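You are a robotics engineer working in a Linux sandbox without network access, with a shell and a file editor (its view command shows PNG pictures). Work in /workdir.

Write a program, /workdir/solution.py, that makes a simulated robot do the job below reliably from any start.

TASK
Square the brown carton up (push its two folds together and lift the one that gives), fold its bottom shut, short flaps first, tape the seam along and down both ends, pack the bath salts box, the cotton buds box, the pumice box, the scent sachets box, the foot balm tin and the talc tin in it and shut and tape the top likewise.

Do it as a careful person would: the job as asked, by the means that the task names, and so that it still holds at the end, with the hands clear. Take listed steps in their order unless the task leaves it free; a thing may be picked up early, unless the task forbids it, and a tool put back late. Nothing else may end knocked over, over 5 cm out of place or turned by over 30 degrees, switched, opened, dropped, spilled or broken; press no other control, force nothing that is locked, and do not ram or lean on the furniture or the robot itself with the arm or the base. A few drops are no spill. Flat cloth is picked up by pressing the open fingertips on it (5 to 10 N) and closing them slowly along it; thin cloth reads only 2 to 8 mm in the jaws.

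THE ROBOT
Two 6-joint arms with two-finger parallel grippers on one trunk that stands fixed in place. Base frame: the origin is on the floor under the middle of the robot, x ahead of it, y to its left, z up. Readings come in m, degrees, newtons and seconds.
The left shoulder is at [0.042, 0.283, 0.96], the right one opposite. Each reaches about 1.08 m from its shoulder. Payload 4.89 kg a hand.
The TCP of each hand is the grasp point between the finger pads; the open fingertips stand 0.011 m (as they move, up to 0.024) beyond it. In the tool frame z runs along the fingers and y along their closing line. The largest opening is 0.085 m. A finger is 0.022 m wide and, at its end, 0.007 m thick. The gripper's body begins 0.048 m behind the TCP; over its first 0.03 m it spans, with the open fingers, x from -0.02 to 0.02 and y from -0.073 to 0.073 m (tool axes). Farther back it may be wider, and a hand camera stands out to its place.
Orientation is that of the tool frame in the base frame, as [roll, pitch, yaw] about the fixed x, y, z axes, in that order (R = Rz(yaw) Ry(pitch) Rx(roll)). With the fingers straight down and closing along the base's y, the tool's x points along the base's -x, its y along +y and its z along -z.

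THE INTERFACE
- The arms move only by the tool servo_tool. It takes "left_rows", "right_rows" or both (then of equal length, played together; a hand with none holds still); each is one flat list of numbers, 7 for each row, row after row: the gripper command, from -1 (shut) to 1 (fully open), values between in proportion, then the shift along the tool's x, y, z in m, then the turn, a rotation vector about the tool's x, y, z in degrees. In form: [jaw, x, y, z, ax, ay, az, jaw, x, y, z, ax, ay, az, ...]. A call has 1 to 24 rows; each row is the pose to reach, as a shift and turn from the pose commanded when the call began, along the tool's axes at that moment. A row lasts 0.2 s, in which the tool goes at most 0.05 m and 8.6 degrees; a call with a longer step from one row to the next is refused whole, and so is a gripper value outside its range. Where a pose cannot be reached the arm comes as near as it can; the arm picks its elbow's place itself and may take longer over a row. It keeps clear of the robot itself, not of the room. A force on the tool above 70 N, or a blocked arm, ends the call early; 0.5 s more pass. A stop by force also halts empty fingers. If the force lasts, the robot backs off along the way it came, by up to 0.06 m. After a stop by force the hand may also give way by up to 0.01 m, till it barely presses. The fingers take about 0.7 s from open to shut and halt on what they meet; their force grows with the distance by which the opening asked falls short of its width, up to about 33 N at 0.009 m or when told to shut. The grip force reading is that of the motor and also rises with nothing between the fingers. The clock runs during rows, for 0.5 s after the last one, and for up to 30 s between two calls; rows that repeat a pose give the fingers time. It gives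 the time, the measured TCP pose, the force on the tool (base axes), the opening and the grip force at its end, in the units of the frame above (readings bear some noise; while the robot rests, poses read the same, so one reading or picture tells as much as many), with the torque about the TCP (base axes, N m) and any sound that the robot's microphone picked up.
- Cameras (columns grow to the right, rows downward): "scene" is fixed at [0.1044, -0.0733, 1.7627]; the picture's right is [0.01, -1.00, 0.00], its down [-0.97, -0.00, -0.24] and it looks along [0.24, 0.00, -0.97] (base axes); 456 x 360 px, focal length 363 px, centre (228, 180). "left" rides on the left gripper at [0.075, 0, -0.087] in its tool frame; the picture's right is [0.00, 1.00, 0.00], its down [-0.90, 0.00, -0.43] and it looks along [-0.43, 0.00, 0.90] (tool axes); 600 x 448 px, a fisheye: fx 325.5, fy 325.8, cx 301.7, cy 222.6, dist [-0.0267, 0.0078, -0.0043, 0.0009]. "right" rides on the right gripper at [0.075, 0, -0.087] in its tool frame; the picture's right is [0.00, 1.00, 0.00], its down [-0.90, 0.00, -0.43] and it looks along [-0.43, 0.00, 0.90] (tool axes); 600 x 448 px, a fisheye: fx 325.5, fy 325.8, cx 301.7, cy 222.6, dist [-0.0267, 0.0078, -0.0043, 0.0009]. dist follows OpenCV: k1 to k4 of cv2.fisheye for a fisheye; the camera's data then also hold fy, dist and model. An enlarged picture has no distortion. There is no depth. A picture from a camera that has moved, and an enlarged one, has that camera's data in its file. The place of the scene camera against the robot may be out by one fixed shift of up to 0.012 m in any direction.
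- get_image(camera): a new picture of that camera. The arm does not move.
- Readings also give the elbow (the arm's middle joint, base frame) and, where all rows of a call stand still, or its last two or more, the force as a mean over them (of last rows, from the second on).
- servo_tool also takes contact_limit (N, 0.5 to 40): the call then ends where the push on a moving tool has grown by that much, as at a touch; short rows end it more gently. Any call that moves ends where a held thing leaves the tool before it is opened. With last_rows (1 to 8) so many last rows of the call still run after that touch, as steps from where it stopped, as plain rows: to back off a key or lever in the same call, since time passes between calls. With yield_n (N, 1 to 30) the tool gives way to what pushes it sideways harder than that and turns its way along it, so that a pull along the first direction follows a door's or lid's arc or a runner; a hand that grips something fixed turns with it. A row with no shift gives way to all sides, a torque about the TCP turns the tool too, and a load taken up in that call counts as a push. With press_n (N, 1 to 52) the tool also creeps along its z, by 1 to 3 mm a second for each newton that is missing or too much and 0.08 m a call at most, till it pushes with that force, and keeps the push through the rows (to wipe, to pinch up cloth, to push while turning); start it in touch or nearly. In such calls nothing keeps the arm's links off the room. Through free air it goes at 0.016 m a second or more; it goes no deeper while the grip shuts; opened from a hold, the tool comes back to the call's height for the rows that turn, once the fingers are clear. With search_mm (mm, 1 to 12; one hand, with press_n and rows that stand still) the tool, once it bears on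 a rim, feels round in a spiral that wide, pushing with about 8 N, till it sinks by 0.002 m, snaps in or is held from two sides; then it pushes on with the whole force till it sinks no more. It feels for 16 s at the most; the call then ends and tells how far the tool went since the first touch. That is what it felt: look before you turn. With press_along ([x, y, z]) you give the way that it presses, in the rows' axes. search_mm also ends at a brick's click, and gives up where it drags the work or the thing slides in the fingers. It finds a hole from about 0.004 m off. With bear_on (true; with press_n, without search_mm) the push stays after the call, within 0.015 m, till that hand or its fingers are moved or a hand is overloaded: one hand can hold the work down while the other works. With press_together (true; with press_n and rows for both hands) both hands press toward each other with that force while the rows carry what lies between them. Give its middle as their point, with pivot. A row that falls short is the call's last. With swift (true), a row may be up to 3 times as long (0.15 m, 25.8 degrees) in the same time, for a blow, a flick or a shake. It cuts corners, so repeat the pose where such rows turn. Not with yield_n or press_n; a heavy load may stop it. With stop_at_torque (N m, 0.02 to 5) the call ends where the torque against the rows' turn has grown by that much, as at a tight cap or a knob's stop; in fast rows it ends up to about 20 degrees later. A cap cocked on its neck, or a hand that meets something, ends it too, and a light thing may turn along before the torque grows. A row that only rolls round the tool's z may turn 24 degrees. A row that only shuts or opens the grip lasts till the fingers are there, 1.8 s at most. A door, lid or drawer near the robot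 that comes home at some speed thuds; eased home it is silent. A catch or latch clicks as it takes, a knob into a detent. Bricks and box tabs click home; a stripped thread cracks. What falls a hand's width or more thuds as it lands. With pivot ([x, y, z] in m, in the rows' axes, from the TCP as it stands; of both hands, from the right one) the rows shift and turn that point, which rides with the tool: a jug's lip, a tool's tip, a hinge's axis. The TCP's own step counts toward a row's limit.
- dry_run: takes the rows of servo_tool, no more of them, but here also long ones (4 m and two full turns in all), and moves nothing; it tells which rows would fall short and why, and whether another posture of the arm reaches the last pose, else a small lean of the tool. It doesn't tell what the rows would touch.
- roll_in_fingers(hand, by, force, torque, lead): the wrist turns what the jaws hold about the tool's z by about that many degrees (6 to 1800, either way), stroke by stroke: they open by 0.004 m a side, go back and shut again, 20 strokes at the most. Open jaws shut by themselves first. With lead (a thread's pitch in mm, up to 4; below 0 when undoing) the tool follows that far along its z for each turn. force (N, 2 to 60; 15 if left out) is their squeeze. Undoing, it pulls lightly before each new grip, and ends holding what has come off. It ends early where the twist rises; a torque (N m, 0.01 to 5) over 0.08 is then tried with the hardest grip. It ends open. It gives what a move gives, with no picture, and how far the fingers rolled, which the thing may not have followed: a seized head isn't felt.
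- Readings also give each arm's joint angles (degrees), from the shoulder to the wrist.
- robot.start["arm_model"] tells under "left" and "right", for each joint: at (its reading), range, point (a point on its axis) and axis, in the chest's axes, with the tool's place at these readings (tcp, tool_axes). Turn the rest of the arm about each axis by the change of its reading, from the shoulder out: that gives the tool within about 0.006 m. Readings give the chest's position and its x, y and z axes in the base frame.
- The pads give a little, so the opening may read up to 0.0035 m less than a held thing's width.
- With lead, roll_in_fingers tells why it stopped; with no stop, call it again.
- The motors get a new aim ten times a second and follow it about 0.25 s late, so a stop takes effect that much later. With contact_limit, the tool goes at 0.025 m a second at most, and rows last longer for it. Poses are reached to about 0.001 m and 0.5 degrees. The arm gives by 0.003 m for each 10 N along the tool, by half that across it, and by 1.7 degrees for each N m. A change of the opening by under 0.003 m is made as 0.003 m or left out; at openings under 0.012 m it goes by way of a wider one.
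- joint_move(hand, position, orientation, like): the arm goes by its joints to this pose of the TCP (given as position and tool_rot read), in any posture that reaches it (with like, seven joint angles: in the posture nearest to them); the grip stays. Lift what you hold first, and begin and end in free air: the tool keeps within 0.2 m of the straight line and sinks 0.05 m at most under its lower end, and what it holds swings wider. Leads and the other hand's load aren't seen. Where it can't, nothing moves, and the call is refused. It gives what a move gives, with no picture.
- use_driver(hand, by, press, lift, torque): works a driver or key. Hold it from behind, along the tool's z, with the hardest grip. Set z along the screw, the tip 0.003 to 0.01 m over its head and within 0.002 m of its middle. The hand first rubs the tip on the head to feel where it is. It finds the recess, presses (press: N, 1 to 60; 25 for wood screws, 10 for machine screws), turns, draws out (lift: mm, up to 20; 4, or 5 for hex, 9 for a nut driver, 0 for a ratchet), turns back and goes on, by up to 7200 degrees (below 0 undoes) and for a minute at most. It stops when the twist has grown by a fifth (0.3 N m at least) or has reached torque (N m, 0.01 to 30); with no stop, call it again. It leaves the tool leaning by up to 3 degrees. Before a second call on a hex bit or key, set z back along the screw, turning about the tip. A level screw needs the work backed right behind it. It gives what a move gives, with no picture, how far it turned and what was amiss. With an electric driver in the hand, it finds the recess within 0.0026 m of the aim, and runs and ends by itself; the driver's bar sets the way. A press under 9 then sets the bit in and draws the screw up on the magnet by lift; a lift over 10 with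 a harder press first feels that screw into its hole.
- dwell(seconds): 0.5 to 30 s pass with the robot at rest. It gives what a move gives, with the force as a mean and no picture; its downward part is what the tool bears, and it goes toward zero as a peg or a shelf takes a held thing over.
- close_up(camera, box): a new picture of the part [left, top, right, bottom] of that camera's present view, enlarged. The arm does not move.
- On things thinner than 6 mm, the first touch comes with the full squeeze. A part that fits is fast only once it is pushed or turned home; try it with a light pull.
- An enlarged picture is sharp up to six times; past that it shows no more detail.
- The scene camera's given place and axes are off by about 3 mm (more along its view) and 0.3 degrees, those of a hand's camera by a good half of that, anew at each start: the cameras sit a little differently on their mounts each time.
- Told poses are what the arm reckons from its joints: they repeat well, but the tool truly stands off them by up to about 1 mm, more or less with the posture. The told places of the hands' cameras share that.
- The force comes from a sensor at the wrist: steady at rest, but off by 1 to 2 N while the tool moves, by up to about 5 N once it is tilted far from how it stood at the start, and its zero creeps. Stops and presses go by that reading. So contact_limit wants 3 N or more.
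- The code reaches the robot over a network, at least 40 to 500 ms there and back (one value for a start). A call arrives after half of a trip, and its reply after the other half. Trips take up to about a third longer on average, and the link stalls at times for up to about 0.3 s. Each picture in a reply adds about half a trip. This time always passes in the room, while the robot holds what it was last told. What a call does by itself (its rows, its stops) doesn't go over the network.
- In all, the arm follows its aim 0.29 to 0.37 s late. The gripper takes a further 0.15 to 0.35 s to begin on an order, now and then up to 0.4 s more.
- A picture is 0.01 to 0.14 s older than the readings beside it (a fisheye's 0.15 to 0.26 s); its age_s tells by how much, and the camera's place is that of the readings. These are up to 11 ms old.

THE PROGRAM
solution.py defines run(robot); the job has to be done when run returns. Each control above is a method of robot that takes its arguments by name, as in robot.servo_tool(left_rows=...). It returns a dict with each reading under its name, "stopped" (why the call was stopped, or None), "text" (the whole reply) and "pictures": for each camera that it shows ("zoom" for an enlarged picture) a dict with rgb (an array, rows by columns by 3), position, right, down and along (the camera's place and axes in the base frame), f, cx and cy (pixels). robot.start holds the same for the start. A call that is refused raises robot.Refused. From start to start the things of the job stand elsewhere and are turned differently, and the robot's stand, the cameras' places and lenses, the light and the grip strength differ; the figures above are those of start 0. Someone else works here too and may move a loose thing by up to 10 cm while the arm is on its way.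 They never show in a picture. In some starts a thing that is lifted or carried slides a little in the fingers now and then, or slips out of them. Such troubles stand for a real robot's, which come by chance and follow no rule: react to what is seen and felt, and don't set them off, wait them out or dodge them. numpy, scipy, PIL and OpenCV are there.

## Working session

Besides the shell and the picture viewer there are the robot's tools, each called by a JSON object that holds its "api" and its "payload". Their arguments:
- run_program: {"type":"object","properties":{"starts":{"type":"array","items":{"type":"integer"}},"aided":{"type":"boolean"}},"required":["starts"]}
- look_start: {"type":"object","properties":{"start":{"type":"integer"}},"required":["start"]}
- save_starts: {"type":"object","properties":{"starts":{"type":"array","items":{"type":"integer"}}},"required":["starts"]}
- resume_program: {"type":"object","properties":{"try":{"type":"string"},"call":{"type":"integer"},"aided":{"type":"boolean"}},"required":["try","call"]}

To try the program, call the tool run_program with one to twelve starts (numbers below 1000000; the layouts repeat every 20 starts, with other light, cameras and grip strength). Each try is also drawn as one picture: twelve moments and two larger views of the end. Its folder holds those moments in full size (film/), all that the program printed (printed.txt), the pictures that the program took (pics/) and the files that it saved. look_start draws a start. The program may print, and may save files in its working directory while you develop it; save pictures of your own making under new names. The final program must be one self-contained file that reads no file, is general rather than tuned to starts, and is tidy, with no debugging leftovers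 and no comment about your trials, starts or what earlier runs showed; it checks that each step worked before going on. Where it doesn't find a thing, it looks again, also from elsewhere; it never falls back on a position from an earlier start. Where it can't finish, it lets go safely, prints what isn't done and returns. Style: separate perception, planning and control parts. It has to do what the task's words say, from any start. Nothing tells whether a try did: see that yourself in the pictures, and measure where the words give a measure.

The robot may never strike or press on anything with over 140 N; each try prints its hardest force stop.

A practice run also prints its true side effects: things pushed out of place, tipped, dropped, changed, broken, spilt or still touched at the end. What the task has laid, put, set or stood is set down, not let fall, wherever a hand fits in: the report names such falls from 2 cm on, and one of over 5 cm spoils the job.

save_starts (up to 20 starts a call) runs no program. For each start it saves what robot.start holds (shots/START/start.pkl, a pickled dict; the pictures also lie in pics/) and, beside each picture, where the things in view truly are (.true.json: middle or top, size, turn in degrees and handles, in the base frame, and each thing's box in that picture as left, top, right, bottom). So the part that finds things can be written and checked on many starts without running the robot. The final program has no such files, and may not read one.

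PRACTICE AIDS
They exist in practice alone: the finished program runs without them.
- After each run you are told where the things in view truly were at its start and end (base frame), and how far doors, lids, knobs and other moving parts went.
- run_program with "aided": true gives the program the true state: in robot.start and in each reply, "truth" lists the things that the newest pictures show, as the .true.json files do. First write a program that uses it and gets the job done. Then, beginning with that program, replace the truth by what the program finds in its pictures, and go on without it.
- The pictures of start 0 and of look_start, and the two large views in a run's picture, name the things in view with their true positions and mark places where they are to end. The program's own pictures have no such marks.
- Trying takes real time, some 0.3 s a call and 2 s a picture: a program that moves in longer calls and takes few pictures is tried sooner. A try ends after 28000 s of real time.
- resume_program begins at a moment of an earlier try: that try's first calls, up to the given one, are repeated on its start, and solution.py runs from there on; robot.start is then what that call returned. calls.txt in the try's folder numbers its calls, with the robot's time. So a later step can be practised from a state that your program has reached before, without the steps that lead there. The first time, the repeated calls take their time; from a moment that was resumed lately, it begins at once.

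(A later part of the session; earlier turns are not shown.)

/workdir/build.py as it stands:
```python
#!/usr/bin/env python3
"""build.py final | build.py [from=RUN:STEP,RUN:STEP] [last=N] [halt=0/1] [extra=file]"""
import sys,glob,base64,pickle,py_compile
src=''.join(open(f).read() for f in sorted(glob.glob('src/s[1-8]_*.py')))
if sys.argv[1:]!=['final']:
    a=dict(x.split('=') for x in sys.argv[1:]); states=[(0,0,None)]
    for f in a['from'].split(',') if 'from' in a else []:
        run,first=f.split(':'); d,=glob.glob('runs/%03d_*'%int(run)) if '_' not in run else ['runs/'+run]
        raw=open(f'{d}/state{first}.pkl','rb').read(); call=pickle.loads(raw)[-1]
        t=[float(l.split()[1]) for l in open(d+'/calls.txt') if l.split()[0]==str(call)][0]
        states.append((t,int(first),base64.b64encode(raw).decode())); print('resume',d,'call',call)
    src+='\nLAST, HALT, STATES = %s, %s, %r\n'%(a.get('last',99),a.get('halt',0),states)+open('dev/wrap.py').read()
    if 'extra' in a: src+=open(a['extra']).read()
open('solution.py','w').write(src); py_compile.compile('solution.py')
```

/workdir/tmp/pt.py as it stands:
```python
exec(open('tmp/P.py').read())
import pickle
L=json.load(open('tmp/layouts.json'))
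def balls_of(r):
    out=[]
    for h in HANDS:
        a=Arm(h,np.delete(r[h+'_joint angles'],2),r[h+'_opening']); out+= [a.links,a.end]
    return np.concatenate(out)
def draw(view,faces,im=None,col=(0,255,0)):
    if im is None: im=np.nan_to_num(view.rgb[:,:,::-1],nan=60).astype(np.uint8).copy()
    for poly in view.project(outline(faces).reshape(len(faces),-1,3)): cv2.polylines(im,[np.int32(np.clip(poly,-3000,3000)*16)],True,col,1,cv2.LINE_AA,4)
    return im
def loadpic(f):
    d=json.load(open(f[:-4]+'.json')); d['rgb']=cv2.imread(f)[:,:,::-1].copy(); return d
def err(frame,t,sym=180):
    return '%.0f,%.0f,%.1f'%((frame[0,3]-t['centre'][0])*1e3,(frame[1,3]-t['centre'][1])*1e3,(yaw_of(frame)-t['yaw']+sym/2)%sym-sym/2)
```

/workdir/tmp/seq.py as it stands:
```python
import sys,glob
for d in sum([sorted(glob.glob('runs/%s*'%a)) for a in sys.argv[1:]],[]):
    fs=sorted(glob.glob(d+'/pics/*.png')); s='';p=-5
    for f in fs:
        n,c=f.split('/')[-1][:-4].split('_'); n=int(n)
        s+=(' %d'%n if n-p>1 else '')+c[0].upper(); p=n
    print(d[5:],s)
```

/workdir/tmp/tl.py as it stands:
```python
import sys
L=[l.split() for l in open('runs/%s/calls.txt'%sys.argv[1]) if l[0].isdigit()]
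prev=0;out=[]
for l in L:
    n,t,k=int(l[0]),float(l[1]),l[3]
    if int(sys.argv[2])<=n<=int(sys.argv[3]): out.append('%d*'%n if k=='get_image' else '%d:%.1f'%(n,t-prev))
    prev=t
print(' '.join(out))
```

{"api": "run_program", "payload": {"starts": [120,121,122,123,124,125,126,127,128,129,130,131]}}

```text
start 120: the program ran to its end; ended at 1063 s after 415 calls; force stops 0; side effects: none; picture: runs/074_start120/film.png
truly, at the start (base frame, m): bath salts box middle [0.402, -0.156, 0.766], turned 8.0 degrees; brown carton inside top [0.35, 0.16, 0.826], turned -90.0 degrees; cotton buds box middle [0.517, -0.175, 0.764], turned -55.0 degrees; pumice box middle [0.257, -0.283, 0.762], turned -91.0 degrees; scent sachets box middle [0.416, -0.312, 0.763], turned -7.0 degrees; foot balm tin middle [0.334, -0.293, 0.763], turned -70.0 degrees; talc tin middle [0.291, -0.203, 0.767], turned 19.0 degrees; carton leaflet middle [0.724, -0.065, 0.873], turned -88.0 degrees; brown carton left top flap middle [0.48, 0.195, 0.756], turned to 0.0 degrees (shut 90.0, open 0.0); brown carton front top flap middle [0.484, 0.16, 0.75], turned to 0.0 degrees (shut 90.0, open 0.0); brown carton left wall middle [0.395, 0.195, 0.756], turned to 2.0 degrees (shut 90.0, open 0.0); brown carton back top flap middle [0.484, 0.01, 0.759], turned to 0.0 degrees (shut 90.0, open 0.0); packing board middle [0.405, 0.095, 0.744], turned -90.0 degrees; brown carton right top flap middle [0.48, -0.025, 0.752], turned to -0.0 degrees (shut 90.0, open 0.0); brown carton back wall middle [0.395, 0.01, 0.759], turned to 178.0 degrees (shut 90.0, open 0.0); brown carton left bottom flap middle [0.31, 0.195, 0.756], turned to 0.0 degrees (shut 90.0, open 0.0)
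truly, at the end (base frame, m): brown carton middle [0.507, 0.113, 0.8], turned -111.0 degrees
truly, parts that move: brown carton left top flap turns from 90 (shut) to 0 (open) degrees: 0 at the start, 0 to 108.9 on the way, 89.9 at the end; brown carton front top flap turns from 90 (shut) to 0 (open) degrees: 0 at the start, -0.1 to 90.3 on the way, 90.2 at the end; brown carton left wall turns from 90 (shut) to 0 (open) degrees: 2 at the start, 2 to 127.4 on the way, 87.4 at the end; brown carton back top flap turns from 90 (shut) to 0 (open) degrees: 0 at the start, -1 to 90.3 on the way, 90.2 at the end; brown carton right top flap turns from 90 (shut) to 0 (open) degrees: -0 at the start, -0 to 107.9 on the way, 89.9 at the end; brown carton back wall turns from 90 (shut) to 0 (open) degrees: 178 at the start, 52.6 to 178 on the way, 92.6 at the end; brown carton left bottom flap turns from 90 (shut) to 0 (open) degrees: 0 at the start, 0 to 141.8 on the way, 89.7 at the end; brown carton right wall turns from 90 (shut) to 0 (open) degrees: 2 at the start, 2 to 127.4 on the way, 87.4 at the end

start 121: the program ran to its end; ended at 1279 s after 507 calls; force stops 0; side effects: none; picture: runs/074_start121/film.png
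truly, at the start (base frame, m): bath salts box middle [0.575, -0.178, 0.766], turned 7.0 degrees; brown carton inside top [0.402, 0.269, 0.826], turned -102.0 degrees; cotton buds box middle [0.588, -0.09, 0.764], turned -13.0 degrees; pumice box middle [0.469, -0.166, 0.762], turned -143.0 degrees; scent sachets box middle [0.416, -0.062, 0.763], turned -156.0 degrees; foot balm tin middle [0.3, -0.179, 0.763], turned -42.0 degrees; talc tin middle [0.314, -0.077, 0.767], turned -19.0 degrees; red tape gun middle [0.457, 0.522, 0.777], turned -2.0 degrees; brown carton right top flap middle [0.492, 0.062, 0.752], turned to -0.0 degrees (shut 90.0, open 0.0); brown carton left top flap middle [0.536, 0.278, 0.756], turned to 0.0 degrees (shut 90.0, open 0.0); brown carton left wall middle [0.453, 0.295, 0.756], turned to 2.0 degrees (shut 90.0, open 0.0); brown carton back top flap middle [0.503, 0.095, 0.759], turned to 0.0 degrees (shut 90.0, open 0.0); brown carton front top flap middle [0.533, 0.242, 0.75], turned to 0.0 degrees (shut 90.0, open 0.0); brown carton left bottom flap middle [0.37, 0.312, 0.756], turned to 0.0 degrees (shut 90.0, open 0.0); brown carton right wall middle [0.409, 0.079, 0.752], turned to 2.0 degrees (shut 90.0, open 0.0); carton leaflet middle [0.768, 0.107, 0.873], turned -87.0 degrees
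truly, at the end (base frame, m): brown carton middle [0.556, 0.22, 0.8], turned -104.0 degrees
truly, parts that move: brown carton right top flap turns from 90 (shut) to 0 (open) degrees: -0 at the start, -0 to 107.6 on the way, 89.9 at the end; brown carton left top flap turns from 90 (shut) to 0 (open) degrees: 0 at the start, 0 to 109.1 on the way, 89.9 at the end; brown carton left wall turns from 90 (shut) to 0 (open) degrees: 2 at the start, 2 to 126.8 on the way, 88.1 at the end; brown carton back top flap turns from 90 (shut) to 0 (open) degrees: 0 at the start, -1.4 to 90.3 on the way, 90.2 at the end; brown carton front top flap turns from 90 (shut) to 0 (open) degrees: 0 at the start, -0.4 to 90.3 on the way, 90.2 at the end; brown carton left bottom flap turns from 90 (shut) to 0 (open) degrees: 0 at the start, 0 to 140.8 on the way, 89.7 at the end; brown carton right wall turns from 90 (shut) to 0 (open) degrees: 2 at the start, 2 to 126.8 on the way, 88.1 at the end; brown carton front bottom flap turns from 90 (shut) to 0 (open) degrees: 0 at the start, 0 to 90.3 on the way, 90 at the end

start 122: the program ran to its end; ended at 1093 s after 411 calls; force stops 0; side effects: none; picture: runs/074_start122/film.png
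truly, at the start (base frame, m): bath salts box middle [0.484, -0.267, 0.766], turned -39.0 degrees; brown carton inside top [0.679, 0.183, 0.826], turned -135.0 degrees; cotton buds box middle [0.564, -0.158, 0.764], turned -135.0 degrees; pumice box middle [0.414, -0.166, 0.762], turned -135.0 degrees; scent sachets box middle [0.49, -0.09, 0.763], turned -135.0 degrees; foot balm tin middle [0.328, -0.047, 0.763], turned 80.0 degrees; talc tin middle [0.381, 0.025, 0.767], turned 13.0 degrees; carton leaflet middle [0.769, -0.246, 0.873], turned -142.0 degrees; brown carton front bottom flap middle [0.648, 0.215, 0.75], turned to 0.0 degrees (shut 90.0, open 0.0); brown carton left bottom flap middle [0.675, 0.237, 0.756], turned to 0.0 degrees (shut 90.0, open 0.0); brown carton back bottom flap middle [0.542, 0.109, 0.759], turned to 0.0 degrees (shut 90.0, open 0.0); brown carton back top flap middle [0.667, -0.017, 0.759], turned to 0.0 degrees (shut 90.0, open 0.0); brown carton right bottom flap middle [0.52, 0.081, 0.752], turned to -0.0 degrees (shut 90.0, open 0.0); brown carton back wall middle [0.605, 0.046, 0.759], turned to 178.0 degrees (shut 90.0, open 0.0); brown carton left wall middle [0.736, 0.177, 0.756], turned to 2.0 degrees (shut 90.0, open 0.0); packing board middle [0.672, 0.099, 0.744], turned -135.0 degrees
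truly, at the end (base frame, m): brown carton middle [0.736, 0.051, 0.8], turned -128.0 degrees
truly, parts that move: brown carton front bottom flap turns from 90 (shut) to 0 (open) degrees: 0 at the start, 0 to 90.3 on the way, 90 at the end; brown carton left bottom flap turns from 90 (shut) to 0 (open) degrees: 0 at the start, 0 to 140.2 on the way, 89.7 at the end; brown carton back bottom flap turns from 90 (shut) to 0 (open) degrees: 0 at the start, 0 to 90.3 on the way, 90 at the end; brown carton back top flap turns from 90 (shut) to 0 (open) degrees: 0 at the start, 0 to 90.3 on the way, 90.2 at the end; brown carton right bottom flap turns from 90 (shut) to 0 (open) degrees: -0 at the start, -0 to 137.4 on the way, 89.7 at the end; brown carton back wall turns from 90 (shut) to 0 (open) degrees: 178 at the start, 52.8 to 178 on the way, 91.9 at the end; brown carton left wall turns from 90 (shut) to 0 (open) degrees: 2 at the start, 2 to 127.2 on the way, 88.1 at the end; brown carton left top flap turns from 90 (shut) to 0 (open) degrees: 0 at the start, 0 to 107.9 on the way, 89.9 at the end

start 123: the program ran to its end; ended at 1350 s after 508 calls; force stops 0; side effects: none; picture: runs/074_start123/film.png
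truly, at the start (base frame, m): brown carton middle [0.434, 0.177, 0.75], turned 78.0 degrees; bath salts box middle [0.449, -0.197, 0.766], turned 78.0 degrees; brown carton inside top [0.478, 0.168, 0.826], turned 78.0 degrees; cotton buds box middle [0.56, -0.063, 0.764], turned -90.0 degrees; pumice box middle [0.364, -0.115, 0.762], turned 131.0 degrees; scent sachets box middle [0.447, -0.004, 0.763], turned 41.0 degrees; foot balm tin middle [0.356, -0.213, 0.763], turned 165.0 degrees; talc tin middle [0.34, -0.031, 0.767], turned -25.0 degrees; brown carton back bottom flap middle [0.552, 0.305, 0.759], turned to 0.0 degrees (shut 90.0, open 0.0); brown carton back wall middle [0.465, 0.324, 0.759], turned to 178.0 degrees (shut 90.0, open 0.0); brown carton front bottom flap middle [0.521, 0.158, 0.75], turned to 0.0 degrees (shut 90.0, open 0.0); carton leaflet middle [0.751, -0.001, 0.873], turned -88.0 degrees; brown carton left bottom flap middle [0.51, 0.125, 0.756], turned to 0.0 degrees (shut 90.0, open 0.0); packing board middle [0.455, 0.195, 0.744], turned -90.0 degrees; brown carton left wall middle [0.427, 0.143, 0.756], turned to 2.0 degrees (shut 90.0, open 0.0); brown carton back top flap middle [0.379, 0.342, 0.759], turned to 0.0 degrees (shut 90.0, open 0.0)
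truly, at the end (base frame, m): brown carton middle [0.418, 0.19, 0.8], turned 59.0 degrees
truly, parts that move: brown carton back bottom flap turns from 90 (shut) to 0 (open) degrees: 0 at the start, 0 to 90.3 on the way, 90 at the end; brown carton back wall turns from 90 (shut) to 0 (open) degrees: 178 at the start, 53.6 to 178 on the way, 92.5 at the end; brown carton front bottom flap turns from 90 (shut) to 0 (open) degrees: 0 at the start, 0 to 90.3 on the way, 90 at the end; brown carton left bottom flap turns from 90 (shut) to 0 (open) degrees: 0 at the start, 0 to 141 on the way, 89.7 at the end; brown carton left wall turns from 90 (shut) to 0 (open) degrees: 2 at the start, 2 to 126.4 on the way, 87.5 at the end; brown carton back top flap turns from 90 (shut) to 0 (open) degrees: 0 at the start, -4.1 to 90.3 on the way, 90.2 at the end; brown carton right wall turns from 90 (shut) to 0 (open) degrees: 2 at the start, 2 to 90 on the way, 87.5 at the end; brown carton right top flap turns from 90 (shut) to 0 (open) degrees: -0 at the start, -0 to 109 on the way, 89.9 at the end

start 124: the program ran to its end; ended at 1034 s after 401 calls; force stops 0; side effects: none; picture: runs/074_start124/film.png
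truly, at the start (base frame, m): bath salts box middle [0.421, -0.182, 0.766], turned -122.0 degrees; brown carton inside top [0.5, 0.26, 0.826], turned -90.0 degrees; cotton buds box middle [0.66, -0.063, 0.764], turned -90.0 degrees; pumice box middle [0.752, -0.21, 0.759], turned 4.0 degrees; scent sachets box middle [0.575, -0.073, 0.763], turned -54.0 degrees; foot balm tin middle [0.536, -0.159, 0.763], turned 0.0 degrees; talc tin middle [0.421, -0.085, 0.767], turned -34.0 degrees; brown carton left wall middle [0.545, 0.295, 0.756], turned to 2.0 degrees (shut 90.0, open 0.0); brown carton left top flap middle [0.63, 0.295, 0.756], turned to 0.0 degrees (shut 90.0, open 0.0); brown carton right top flap middle [0.63, 0.075, 0.752], turned to -0.0 degrees (shut 90.0, open 0.0); brown carton right wall middle [0.545, 0.075, 0.752], turned to 2.0 degrees (shut 90.0, open 0.0); red tape gun middle [0.557, 0.522, 0.777], turned -2.0 degrees; brown carton front top flap middle [0.634, 0.26, 0.75], turned to 0.0 degrees (shut 90.0, open 0.0); brown carton left bottom flap middle [0.46, 0.295, 0.756], turned to 0.0 degrees (shut 90.0, open 0.0); brown carton back wall middle [0.545, 0.11, 0.759], turned to 178.0 degrees (shut 90.0, open 0.0); brown carton back top flap middle [0.634, 0.11, 0.759], turned to 0.0 degrees (shut 90.0, open 0.0)
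truly, at the end (base frame, m): brown carton middle [0.569, 0.17, 0.8], turned -111.0 degrees; bath salts box middle [0.522, 0.26, 0.773], turned 70.0 degrees; brown carton inside top [0.497, 0.197, 0.756], turned -111.0 degrees; cotton buds box middle [0.473, 0.126, 0.771], turned -110.0 degrees; pumice box middle [0.844, -0.193, 0.754], turned -1.0 degrees; scent sachets box middle [0.575, -0.073, 0.763], turned -54.0 degrees; foot balm tin middle [0.536, -0.159, 0.763], turned 0.0 degrees; talc tin middle [0.421, -0.085, 0.767], turned -34.0 degrees
truly, parts that move: brown carton left wall turns from 90 (shut) to 0 (open) degrees: 2 at the start, 2 to 126.8 on the way, 88.1 at the end; brown carton left top flap turns from 90 (shut) to 0 (open) degrees: 0 at the start, 0 to 0 on the way, 0 at the end; brown carton right top flap turns from 90 (shut) to 0 (open) degrees: -0 at the start, -0 to -0 on the way, -0 at the end; brown carton right wall turns from 90 (shut) to 0 (open) degrees: 2 at the start, 2 to 126.8 on the way, 88.1 at the end; brown carton front top flap turns from 90 (shut) to 0 (open) degrees: 0 at the start, -4.3 to 0.8 on the way, -0 at the end; brown carton left bottom flap turns from 90 (shut) to 0 (open) degrees: 0 at the start, 0 to 137.7 on the way, 89.9 at the end; brown carton back wall turns from 90 (shut) to 0 (open) degrees: 178 at the start, 53.2 to 178 on the way, 91.9 at the end; brown carton back top flap turns from 90 (shut) to 0 (open) degrees: 0 at the start, 0 to 1.8 on the way, 0.9 at the end
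Stopped: the pumice box is not to be seen. Not done: pack the goods; fold the top's short flaps; fold the top's long flaps; tape the top; put the tape gun back.
Not packed: pumice box, scent sachets box, foot balm tin, talc tin.

start 125: the program ran to its end; ended at 1160 s after 465 calls; force stops 0; side effects: none; picture: runs/074_start125/film.png
truly, at the start (base frame, m): bath salts box middle [0.525, -0.189, 0.766], turned -170.0 degrees; brown carton inside top [0.4, 0.255, 0.826], turned -90.0 degrees; cotton buds box middle [0.557, -0.069, 0.764], turned -90.0 degrees; pumice box middle [0.43, -0.219, 0.762], turned 6.0 degrees; scent sachets box middle [0.437, -0.064, 0.763], turned 82.0 degrees; foot balm tin middle [0.399, -0.153, 0.763], turned 80.0 degrees; talc tin middle [0.367, -0.079, 0.767], turned -113.0 degrees; brown carton left top flap middle [0.53, 0.289, 0.756], turned to 0.0 degrees (shut 90.0, open 0.0); brown carton front top flap middle [0.533, 0.254, 0.75], turned to 0.0 degrees (shut 90.0, open 0.0); brown carton left wall middle [0.445, 0.29, 0.756], turned to 2.0 degrees (shut 90.0, open 0.0); red tape gun middle [0.458, 0.516, 0.777], turned -2.0 degrees; packing board middle [0.454, 0.189, 0.744], turned -90.0 degrees; brown carton left bottom flap middle [0.36, 0.29, 0.756], turned to 0.0 degrees (shut 90.0, open 0.0); brown carton back top flap middle [0.532, 0.104, 0.759], turned to 0.0 degrees (shut 90.0, open 0.0); brown carton front bottom flap middle [0.356, 0.255, 0.75], turned to 0.0 degrees (shut 90.0, open 0.0); brown carton right top flap middle [0.528, 0.069, 0.752], turned to -0.0 degrees (shut 90.0, open 0.0)
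truly, at the end (base frame, m): brown carton middle [0.551, 0.113, 0.8], turned -121.0 degrees
truly, parts that move: brown carton left top flap turns from 90 (shut) to 0 (open) degrees: 0 at the start, 0 to 109.3 on the way, 89.9 at the end; brown carton front top flap turns from 90 (shut) to 0 (open) degrees: 0 at the start, -0.3 to 90.3 on the way, 90.2 at the end; brown carton left wall turns from 90 (shut) to 0 (open) degrees: 2 at the start, 2 to 127.1 on the way, 87.6 at the end; brown carton left bottom flap turns from 90 (shut) to 0 (open) degrees: 0 at the start, 0 to 143.5 on the way, 89.7 at the end; brown carton back top flap turns from 90 (shut) to 0 (open) degrees: 0 at the start, -0.7 to 90.3 on the way, 90.2 at the end; brown carton front bottom flap turns from 90 (shut) to 0 (open) degrees: 0 at the start, 0 to 90.3 on the way, 90 at the end; brown carton right top flap turns from 90 (shut) to 0 (open) degrees: -0 at the start, -0 to 107 on the way, 89.9 at the end; brown carton right wall turns from 90 (shut) to 0 (open) degrees: 2 at the start, 2 to 127.1 on the way, 87.6 at the end

start 126: the program ran to its end; ended at 1086 s after 442 calls; force stops 0; side effects: none; picture: runs/074_start126/film.png
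truly, at the start (base frame, m): bath salts box middle [0.469, -0.231, 0.766], turned -136.0 degrees; brown carton inside top [0.672, 0.185, 0.826], turned -136.0 degrees; cotton buds box middle [0.528, -0.156, 0.764], turned 157.0 degrees; pumice box middle [0.409, -0.111, 0.762], turned 133.0 degrees; scent sachets box middle [0.477, -0.084, 0.763], turned -136.0 degrees; foot balm tin middle [0.301, -0.061, 0.763], turned -108.0 degrees; talc tin middle [0.43, 0.003, 0.767], turned 89.0 degrees; brown carton left bottom flap middle [0.669, 0.239, 0.756], turned to 0.0 degrees (shut 90.0, open 0.0); brown carton front bottom flap middle [0.641, 0.217, 0.75], turned to 0.0 degrees (shut 90.0, open 0.0); brown carton left wall middle [0.728, 0.178, 0.756], turned to 2.0 degrees (shut 90.0, open 0.0); carton leaflet middle [0.776, -0.24, 0.873], turned -136.0 degrees; brown carton left top flap middle [0.787, 0.116, 0.756], turned to 0.0 degrees (shut 90.0, open 0.0); red tape gun middle [0.899, 0.326, 0.777], turned -48.0 degrees; packing board middle [0.663, 0.101, 0.744], turned -136.0 degrees; brown carton front top flap middle [0.764, 0.089, 0.75], turned to 0.0 degrees (shut 90.0, open 0.0); brown carton back bottom flap middle [0.533, 0.113, 0.759], turned to 0.0 degrees (shut 90.0, open 0.0)
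truly, at the end (base frame, m): brown carton middle [0.713, -0.003, 0.8], turned -136.0 degrees
truly, parts that move: brown carton left bottom flap turns from 90 (shut) to 0 (open) degrees: 0 at the start, 0 to 139.6 on the way, 89.7 at the end; brown carton front bottom flap turns from 90 (shut) to 0 (open) degrees: 0 at the start, 0 to 90.3 on the way, 90 at the end; brown carton left wall turns from 90 (shut) to 0 (open) degrees: 2 at the start, 2 to 126.7 on the way, 87.9 at the end; brown carton left top flap turns from 90 (shut) to 0 (open) degrees: 0 at the start, 0 to 108.3 on the way, 89.9 at the end; brown carton front top flap turns from 90 (shut) to 0 (open) degrees: 0 at the start, -3.4 to 90.3 on the way, 90.3 at the end; brown carton back bottom flap turns from 90 (shut) to 0 (open) degrees: 0 at the start, 0 to 90.3 on the way, 90 at the end; brown carton right top flap turns from 90 (shut) to 0 (open) degrees: -0 at the start, -0 to 107.3 on the way, 89.9 at the end; brown carton back top flap turns from 90 (shut) to 0 (open) degrees: 0 at the start, 0 to 90.3 on the way, 90.2 at the end

start 127: the program ran to its end; ended at 1439 s after 528 calls; force stops 0; side effects: none; picture: runs/074_start127/film.png
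truly, at the start (base frame, m): bath salts box middle [0.609, -0.262, 0.766], turned -36.0 degrees; brown carton inside top [0.821, 0.183, 0.826], turned -135.0 degrees; cotton buds box middle [0.721, -0.166, 0.764], turned -162.0 degrees; pumice box middle [0.555, -0.166, 0.762], turned -135.0 degrees; scent sachets box middle [0.62, -0.104, 0.763], turned 43.0 degrees; foot balm tin middle [0.452, -0.105, 0.763], turned -150.0 degrees; talc tin middle [0.514, -0.025, 0.767], turned -125.0 degrees; brown carton back bottom flap middle [0.683, 0.109, 0.759], turned to 0.0 degrees (shut 90.0, open 0.0); brown carton right bottom flap middle [0.661, 0.081, 0.752], turned to -0.0 degrees (shut 90.0, open 0.0); brown carton front bottom flap middle [0.789, 0.215, 0.75], turned to 0.0 degrees (shut 90.0, open 0.0); brown carton left bottom flap middle [0.817, 0.237, 0.756], turned to 0.0 degrees (shut 90.0, open 0.0); brown carton back wall middle [0.746, 0.046, 0.759], turned to 178.0 degrees (shut 90.0, open 0.0); brown carton right wall middle [0.721, 0.021, 0.752], turned to 2.0 degrees (shut 90.0, open 0.0); packing board middle [0.813, 0.099, 0.744], turned -135.0 degrees; brown carton left wall middle [0.877, 0.177, 0.756], turned to 2.0 degrees (shut 90.0, open 0.0); brown carton back top flap middle [0.809, -0.017, 0.759], turned to 0.0 degrees (shut 90.0, open 0.0)
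truly, at the end (base frame, m): brown carton middle [0.763, -0.019, 0.8], turned -136.0 degrees
truly, parts that move: brown carton back bottom flap turns from 90 (shut) to 0 (open) degrees: 0 at the start, 0 to 90.3 on the way, 90 at the end; brown carton right bottom flap turns from 90 (shut) to 0 (open) degrees: -0 at the start, -0 to 141.6 on the way, 89.7 at the end; brown carton front bottom flap turns from 90 (shut) to 0 (open) degrees: 0 at the start, 0 to 90.3 on the way, 90 at the end; brown carton left bottom flap turns from 90 (shut) to 0 (open) degrees: 0 at the start, 0 to 137.3 on the way, 89.7 at the end; brown carton back wall turns from 90 (shut) to 0 (open) degrees: 178 at the start, 53.2 to 178 on the way, 92.2 at the end; brown carton right wall turns from 90 (shut) to 0 (open) degrees: 2 at the start, 2 to 89.5 on the way, 87.8 at the end; brown carton left wall turns from 90 (shut) to 0 (open) degrees: 2 at the start, 2 to 126.8 on the way, 87.8 at the end; brown carton back top flap turns from 90 (shut) to 0 (open) degrees: 0 at the start, 0 to 90.3 on the way, 90.2 at the end

start 128: the program ran to its end; ended at 1074 s after 422 calls; force stops 0; side effects: none; picture: runs/074_start128/film.png
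truly, at the start (base frame, m): bath salts box middle [0.56, -0.175, 0.766], turned -90.0 degrees; brown carton inside top [0.4, 0.26, 0.826], turned -90.0 degrees; cotton buds box middle [0.586, -0.091, 0.764], turned -16.0 degrees; pumice box middle [0.441, -0.165, 0.762], turned -19.0 degrees; scent sachets box middle [0.443, -0.041, 0.763], turned 87.0 degrees; foot balm tin middle [0.336, -0.14, 0.763], turned -166.0 degrees; talc tin middle [0.319, -0.063, 0.767], turned 115.0 degrees; brown carton left top flap middle [0.53, 0.295, 0.756], turned to 0.0 degrees (shut 90.0, open 0.0); brown carton front top flap middle [0.534, 0.26, 0.75], turned to 0.0 degrees (shut 90.0, open 0.0); brown carton left wall middle [0.445, 0.295, 0.756], turned to 2.0 degrees (shut 90.0, open 0.0); carton leaflet middle [0.745, 0.04, 0.873], turned -92.0 degrees; brown carton right top flap middle [0.53, 0.075, 0.752], turned to -0.0 degrees (shut 90.0, open 0.0); red tape gun middle [0.457, 0.522, 0.777], turned -2.0 degrees; brown carton back top flap middle [0.534, 0.11, 0.759], turned to 0.0 degrees (shut 90.0, open 0.0); brown carton right wall middle [0.445, 0.075, 0.752], turned to 2.0 degrees (shut 90.0, open 0.0); packing board middle [0.455, 0.195, 0.744], turned -90.0 degrees
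truly, at the end (base frame, m): brown carton middle [0.557, 0.224, 0.8], turned -102.0 degrees
truly, parts that move: brown carton left top flap turns from 90 (shut) to 0 (open) degrees: 0 at the start, 0 to 107.7 on the way, 89.9 at the end; brown carton front top flap turns from 90 (shut) to 0 (open) degrees: 0 at the start, -0.6 to 90.3 on the way, 90.3 at the end; brown carton left wall turns from 90 (shut) to 0 (open) degrees: 2 at the start, 2 to 127.2 on the way, 87.5 at the end; brown carton right top flap turns from 90 (shut) to 0 (open) degrees: -0 at the start, -0 to 107.3 on the way, 89.9 at the end; brown carton back top flap turns from 90 (shut) to 0 (open) degrees: 0 at the start, -1.9 to 90.3 on the way, 90.2 at the end; brown carton right wall turns from 90 (shut) to 0 (open) degrees: 2 at the start, 2 to 127.2 on the way, 87.5 at the end; brown carton back wall turns from 90 (shut) to 0 (open) degrees: 178 at the start, 52.8 to 178 on the way, 92.5 at the end; brown carton left bottom flap turns from 90 (shut) to 0 (open) degrees: 0 at the start, 0 to 137.7 on the way, 89.7 at the end

start 129: the program ran to its end; ended at 381 s after 104 calls; force stops 0; side effects: none; picture: runs/074_start129/film.png
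truly, at the start (base frame, m): brown carton middle [0.445, 0.31, 0.75], turned -90.0 degrees; bath salts box middle [0.593, -0.14, 0.766], turned -94.0 degrees; brown carton inside top [0.4, 0.31, 0.826], turned -90.0 degrees; cotton buds box middle [0.553, 0.015, 0.764], turned 14.0 degrees; pumice box middle [0.503, -0.125, 0.762], turned 130.0 degrees; scent sachets box middle [0.457, 0.002, 0.763], turned -81.0 degrees; foot balm tin middle [0.368, -0.151, 0.763], turned 144.0 degrees; talc tin middle [0.296, -0.069, 0.767], turned -173.0 degrees; red tape gun middle [0.457, 0.572, 0.777], turned -2.0 degrees; brown carton left top flap middle [0.53, 0.345, 0.756], turned to 0.0 degrees (shut 90.0, open 0.0); carton leaflet middle [0.763, 0.105, 0.873], turned -97.0 degrees; brown carton left wall middle [0.445, 0.345, 0.756], turned to 2.0 degrees (shut 90.0, open 0.0); brown carton front top flap middle [0.534, 0.31, 0.75], turned to 0.0 degrees (shut 90.0, open 0.0); brown carton right top flap middle [0.53, 0.125, 0.752], turned to -0.0 degrees (shut 90.0, open 0.0); brown carton left bottom flap middle [0.36, 0.345, 0.756], turned to 0.0 degrees (shut 90.0, open 0.0); brown carton back top flap middle [0.534, 0.16, 0.759], turned to 0.0 degrees (shut 90.0, open 0.0)
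truly, at the end (base frame, m): brown carton middle [0.331, 0.352, 0.75], turned -79.0 degrees; bath salts box middle [0.593, -0.14, 0.766], turned -94.0 degrees; cotton buds box middle [0.553, 0.015, 0.764], turned 14.0 degrees; pumice box middle [0.503, -0.125, 0.762], turned 130.0 degrees; scent sachets box middle [0.457, 0.002, 0.763], turned -81.0 degrees; foot balm tin middle [0.368, -0.151, 0.763], turned 144.0 degrees; talc tin middle [0.296, -0.069, 0.767], turned -173.0 degrees; brown carton back top flap middle [0.427, 0.327, 0.897], turned to 0.0 degrees (shut 90.0, open 0.0); brown carton back wall middle [0.34, 0.31, 0.897], turned to 106.7 degrees (shut 90.0, open 0.0)
truly, parts that move: brown carton left top flap turns from 90 (shut) to 0 (open) degrees: 0 at the start, 0 to 1 on the way, 1 at the end; brown carton left wall turns from 90 (shut) to 0 (open) degrees: 2 at the start, 2 to 127.2 on the way, 73.3 at the end; brown carton front top flap turns from 90 (shut) to 0 (open) degrees: 0 at the start, 0 to 8 on the way, 1.2 at the end; brown carton right top flap turns from 90 (shut) to 0 (open) degrees: -0 at the start, -0 to -0 on the way, 0 at the end; brown carton left bottom flap turns from 90 (shut) to 0 (open) degrees: 0 at the start, 0 to 0 on the way, 0 at the end; brown carton back top flap turns from 90 (shut) to 0 (open) degrees: 0 at the start, 0 to 0 on the way, 0 at the end; brown carton right wall turns from 90 (shut) to 0 (open) degrees: 2 at the start, 2 to 127.2 on the way, 73.3 at the end; brown carton front bottom flap turns from 90 (shut) to 0 (open) degrees: 0 at the start, 0 to 0 on the way, -0 at the end
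Stopped: there is no free way for the arms. Not done: turn its bottom up; fold the bottom's short flaps; fold the bottom's long flaps; tape the bottom; put the tape gun back; turn the carton upright; pack the goods; fold the top's short flaps; fold the top's long flaps; tape the top.
Not packed: bath salts box, cotton buds box, pumice box, scent sachets box, foot balm tin, talc tin.

start 130: the program ran to its end; ended at 1098 s after 427 calls; force stops 0; side effects: none; picture: runs/074_start130/film.png
truly, at the start (base frame, m): bath salts box middle [0.474, -0.216, 0.766], turned -43.0 degrees; brown carton inside top [0.674, 0.177, 0.826], turned -135.0 degrees; cotton buds box middle [0.556, -0.163, 0.764], turned -135.0 degrees; pumice box middle [0.406, -0.171, 0.762], turned -135.0 degrees; scent sachets box middle [0.489, -0.104, 0.763], turned -135.0 degrees; foot balm tin middle [0.348, -0.113, 0.763], turned -65.0 degrees; talc tin middle [0.367, -0.025, 0.767], turned -127.0 degrees; carton leaflet middle [0.794, -0.25, 0.873], turned -132.0 degrees; brown carton right top flap middle [0.633, -0.045, 0.752], turned to -0.0 degrees (shut 90.0, open 0.0); brown carton back top flap middle [0.661, -0.023, 0.759], turned to 0.0 degrees (shut 90.0, open 0.0); brown carton right wall middle [0.573, 0.016, 0.752], turned to 2.0 degrees (shut 90.0, open 0.0); brown carton back wall middle [0.598, 0.04, 0.759], turned to 178.0 degrees (shut 90.0, open 0.0); brown carton back bottom flap middle [0.536, 0.104, 0.759], turned to 0.0 degrees (shut 90.0, open 0.0); brown carton front bottom flap middle [0.643, 0.209, 0.75], turned to 0.0 degrees (shut 90.0, open 0.0); brown carton left bottom flap middle [0.67, 0.231, 0.756], turned to 0.0 degrees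 (shut 90.0, open 0.0); brown carton right bottom flap middle [0.514, 0.076, 0.752], turned to -0.0 degrees (shut 90.0, open 0.0)
truly, at the end (base frame, m): brown carton middle [0.731, 0.049, 0.8], turned -127.0 degrees
truly, parts that move: brown carton right top flap turns from 90 (shut) to 0 (open) degrees: -0 at the start, -0 to 107.8 on the way, 89.9 at the end; brown carton back top flap turns from 90 (shut) to 0 (open) degrees: 0 at the start, 0 to 90.3 on the way, 90.2 at the end; brown carton right wall turns from 90 (shut) to 0 (open) degrees: 2 at the start, 2 to 90.9 on the way, 88.9 at the end; brown carton back wall turns from 90 (shut) to 0 (open) degrees: 178 at the start, 52.9 to 178 on the way, 91.1 at the end; brown carton back bottom flap turns from 90 (shut) to 0 (open) degrees: 0 at the start, 0 to 90.3 on the way, 90 at the end; brown carton front bottom flap turns from 90 (shut) to 0 (open) degrees: 0 at the start, 0 to 90.3 on the way, 90 at the end; brown carton left bottom flap turns from 90 (shut) to 0 (open) degrees: 0 at the start, 0 to 138.9 on the way, 89.7 at the end; brown carton right bottom flap turns from 90 (shut) to 0 (open) degrees: -0 at the start, -0 to 139.4 on the way, 89.7 at the end

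start 131: the program ran to its end; ended at 1069 s after 432 calls; force stops 0; side effects: none; picture: runs/074_start131/film.png
truly, at the start (base frame, m): brown carton middle [0.493, 0.252, 0.75], turned -90.0 degrees; bath salts box middle [0.611, -0.182, 0.766], turned -90.0 degrees; brown carton inside top [0.448, 0.252, 0.826], turned -90.0 degrees; cotton buds box middle [0.642, -0.088, 0.764], turned -172.0 degrees; pumice box middle [0.544, -0.204, 0.762], turned 79.0 degrees; scent sachets box middle [0.51, -0.075, 0.763], turned -90.0 degrees; foot balm tin middle [0.439, -0.196, 0.763], turned -57.0 degrees; talc tin middle [0.415, -0.046, 0.767], turned 51.0 degrees; red tape gun middle [0.503, 0.514, 0.777], turned -2.0 degrees; brown carton left top flap middle [0.578, 0.288, 0.756], turned to 0.0 degrees (shut 90.0, open 0.0); brown carton left wall middle [0.493, 0.287, 0.756], turned to 2.0 degrees (shut 90.0, open 0.0); brown carton front top flap middle [0.582, 0.253, 0.75], turned to 0.0 degrees (shut 90.0, open 0.0); brown carton left bottom flap middle [0.408, 0.287, 0.756], turned to 0.0 degrees (shut 90.0, open 0.0); brown carton right wall middle [0.494, 0.067, 0.752], turned to 2.0 degrees (shut 90.0, open 0.0); brown carton back top flap middle [0.583, 0.103, 0.759], turned to 0.0 degrees (shut 90.0, open 0.0); brown carton back wall middle [0.494, 0.102, 0.759], turned to 178.0 degrees (shut 90.0, open 0.0)
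truly, at the end (base frame, m): brown carton middle [0.574, 0.204, 0.8], turned -111.0 degrees
truly, parts that move: brown carton left top flap turns from 90 (shut) to 0 (open) degrees: 0 at the start, 0 to 108.7 on the way, 89.9 at the end; brown carton left wall turns from 90 (shut) to 0 (open) degrees: 2 at the start, 2 to 126.8 on the way, 87.5 at the end; brown carton front top flap turns from 90 (shut) to 0 (open) degrees: 0 at the start, -0.4 to 90.3 on the way, 90.2 at the end; brown carton left bottom flap turns from 90 (shut) to 0 (open) degrees: 0 at the start, 0 to 138.6 on the way, 89.7 at the end; brown carton right wall turns from 90 (shut) to 0 (open) degrees: 2 at the start, 2 to 126.8 on the way, 87.5 at the end; brown carton back top flap turns from 90 (shut) to 0 (open) degrees: 0 at the start, -0.3 to 90.3 on the way, 90.2 at the end; brown carton back wall turns from 90 (shut) to 0 (open) degrees: 178 at the start, 53.2 to 178 on the way, 92.5 at the end; brown carton front bottom flap turns from 90 (shut) to 0 (open) degrees: 0 at the start, 0 to 90.3 on the way, 90 at the end
```

```bash
cd /workdir; timeout 570 python3 tmp/ends2.py 074; python3 tmp/seq.py 074_start121 074_start123 074_start124 074_start125 074_start127 074_start129
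```

```text
074_start121  0LRS 4S 6LR 10LR 15LR 29LR 34S 45LR 52SLR 64LR 71SLR 79LR 84SLR 100LR 104L 107L 109L 114L 121LSLR 175L 180LR 183LR 188LR 191L 194L 196L 199L 203SLR 215LR 231L 233L 235L 238L 249L 251L 255L 259L 263L 271L 273L 277LR 280LR 283L 285L 291SLR 303LR 309SLR 320LR 324R 332SLR 343R 349SLR 361L 368SLR 381L 387SLR 398L 405SLR 417L 423SLR 436SLR 443LR 447SLR 460LR 464L 467L 470L 474L 480LSLR 532L 543LR 546LR 549L 551L
074_start123  0LRS 4S 6LR 10LR 14LR 29LR 43LR 51S 61LR 68SLR 75LR 78LR 83LR 88LR 92R 95R 100SLR 106LR 112SLR 120LR 126SLR 140LR 146SLR 154LR 158SLR 174LR 178L 180L 184L 188L 194LSLR 246L 257LR 260LR 263L 265L 271SLR 282LR 288SLR 300LR 304R 312SLR 324R 331SLR 343L 350SLR 363L 370SLR 381L 388SLR 400L 406SLR 419SLR 426LR 432SLR 446LR 451L 453L 457SLR 469LR 473L 477L 482LSLR 534L 545LR 548LR 551L 553L
074_start124  0LRS 4S 6LR 11LR 15LR 28LR 35S 46LR 51SLR 66LR 71SLR 79LR 85SLR 102LR 105L 108L 110L 114L 122LSLR 175L 185LR 190LR 193L 195L 201SLR 213LR 218SLR 230LR 235R 242SLR 254R 261SLR 273R 275R 278R 280LR 283LR 286R 289R 292LR 295LR 299R 302R 304LR 307LR 310R 312R 314LR 318LR 322LR 326R 328R 330LR 333LR 338R 340R 342LR 345LR 348R 350R 352LR 355LR 358R 360R 363LR 366LR 369LR 372R 374R 376R 378R 380LR 383LR 388R 390R 392R 394R 396LR 399LR 402LR 406R 408R 411LR 414LR 417R 419R 422LR 426LR 430R 432R 435LR 439LR 443R 445R
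074_start125  0LRS 3S 5LR 9LR 13LR 26LR 31S 42LR 49SLR 63LR 71SLR 79LR 84SLR 101LR 105L 109L 111R 113R 116L 120L 127LSLR 177L 189LR 192LR 195L 197L 202SLR 214LR 219SLR 229LR 234L 240SLR 252R 259SLR 271R 278SLR 290R 297SLR 309L 316SLR 328L 337LR 340R 342R 344LR 348LR 355L 362SLR 376SLR 383LR 387SLR 400LR 404L 408L 412SLR 424LR 428L 432L 438LSLR 489L 499LR 503LR 506L 509L
074_start127  0LRS 4S 7LR 11LR 15LR 30LR 45LR 53S 63LR 72SLR 79LR 82LR 91LR 96SLR 104LR 110SLR 118LR 123SLR 135LR 138R 141R 145SLR 152L 154R 156SLR 173LR 177L 180L 186SLR 197LR 201L 205L 210LSLR 258L 268LR 272LR 275L 278L 282SLR 293LR 301SLR 313LR 318L 325SLR 336R 344SLR 356L 363SLR 374L 381SLR 394SLR 406LR 409L 415SLR 426L 432SLR 446SLR 453LR 459SLR 473LR 477L 479L 485SLR 496LR 499L 503L 509LSLR 554L 563LR 569LR 572L 574L
074_start129  0LRS 4S 6LR 10LR 14LR 29LR 44LR 59LR 66S 75LR 81SLR 91LR 95LR 98R 100R 103LR 106LR 110LR 113LR 117LR 121LR 124LR 127LR
```

View /workdir/tmp/m2.png

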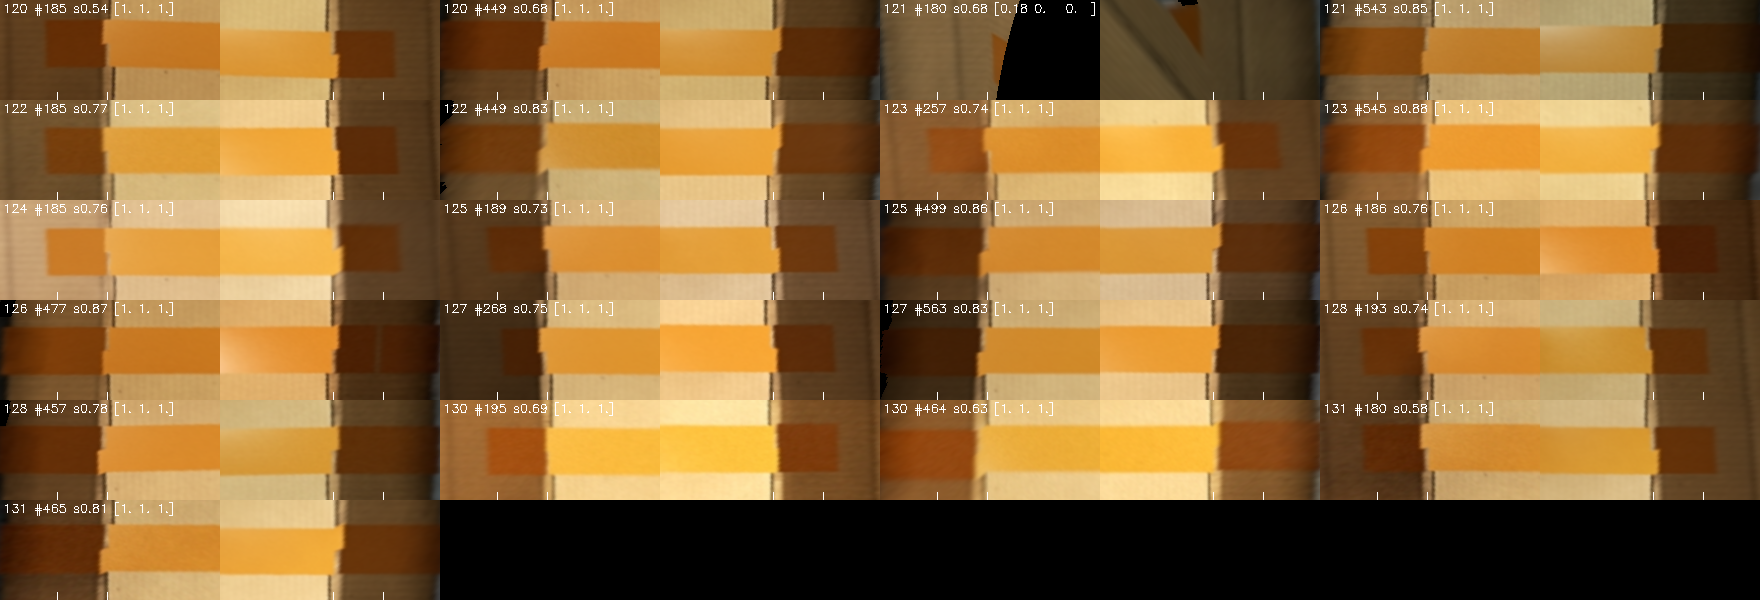

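View /workdir/runs/074_start129/film.png

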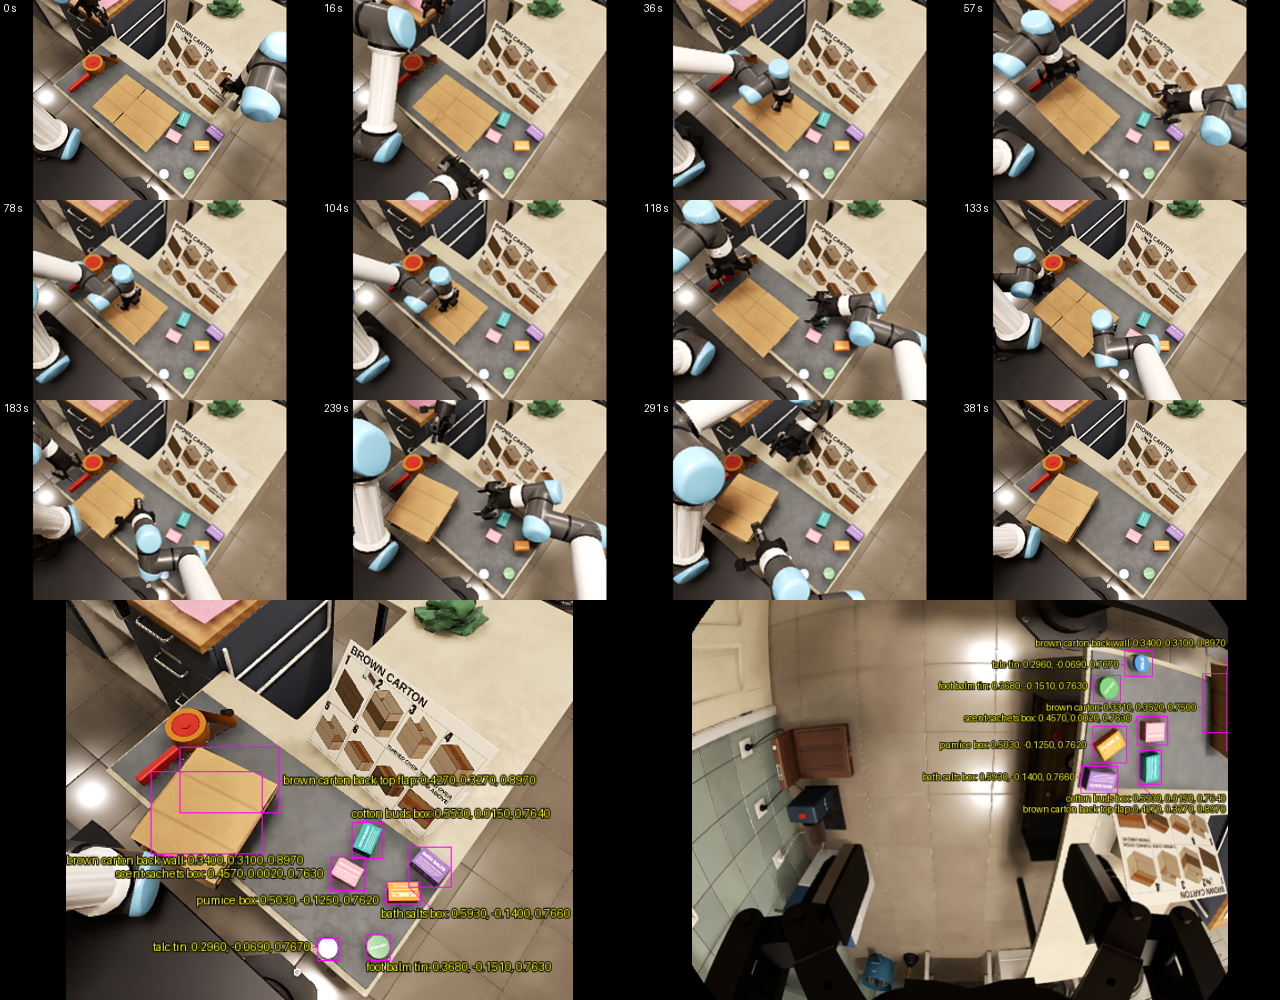

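```bash
cd /workdir && ./build.py last=2; python3 tmp/tl.py 074_start129 10 104
```

```text
10:12.1 11* 12* 13:7.6 14:1.6 15:1.4 16:1.5 17:3.3 18:4.6 19:3.0 20:5.1 21:2.1 22* 23* 24:7.4 25:2.0 26:1.5 27:1.8 28:3.2 29:3.4 30:2.8 31:5.0 32:1.8 33* 34* 35:7.4 36:1.8 37:1.4 38:1.7 39:3.2 40:3.8 41:2.9 42:5.1 43:2.0 44* 45* 46:7.1 47:3.4 48:3.9 49* 50:1.9 51:5.7 52:5.6 53:5.5 54:4.4 55:2.7 56* 57* 58:24.0 59:2.6 60:3.4 61* 62* 63* 64:3.6 65:4.8 66:1.7 67:2.0 68:1.2 69:3.7 70* 71* 72:32.1 73* 74* 75:4.4 76* 77:3.4 78* 79:4.1 80* 81* 82:4.1 83* 84* 85:33.9 86* 87* 88:4.3 89* 90* 91:5.1 92:1.6 93* 94* 95:33.3 96* 97* 98:4.2 99* 100* 101:4.3 102* 103* 104:34.7
```

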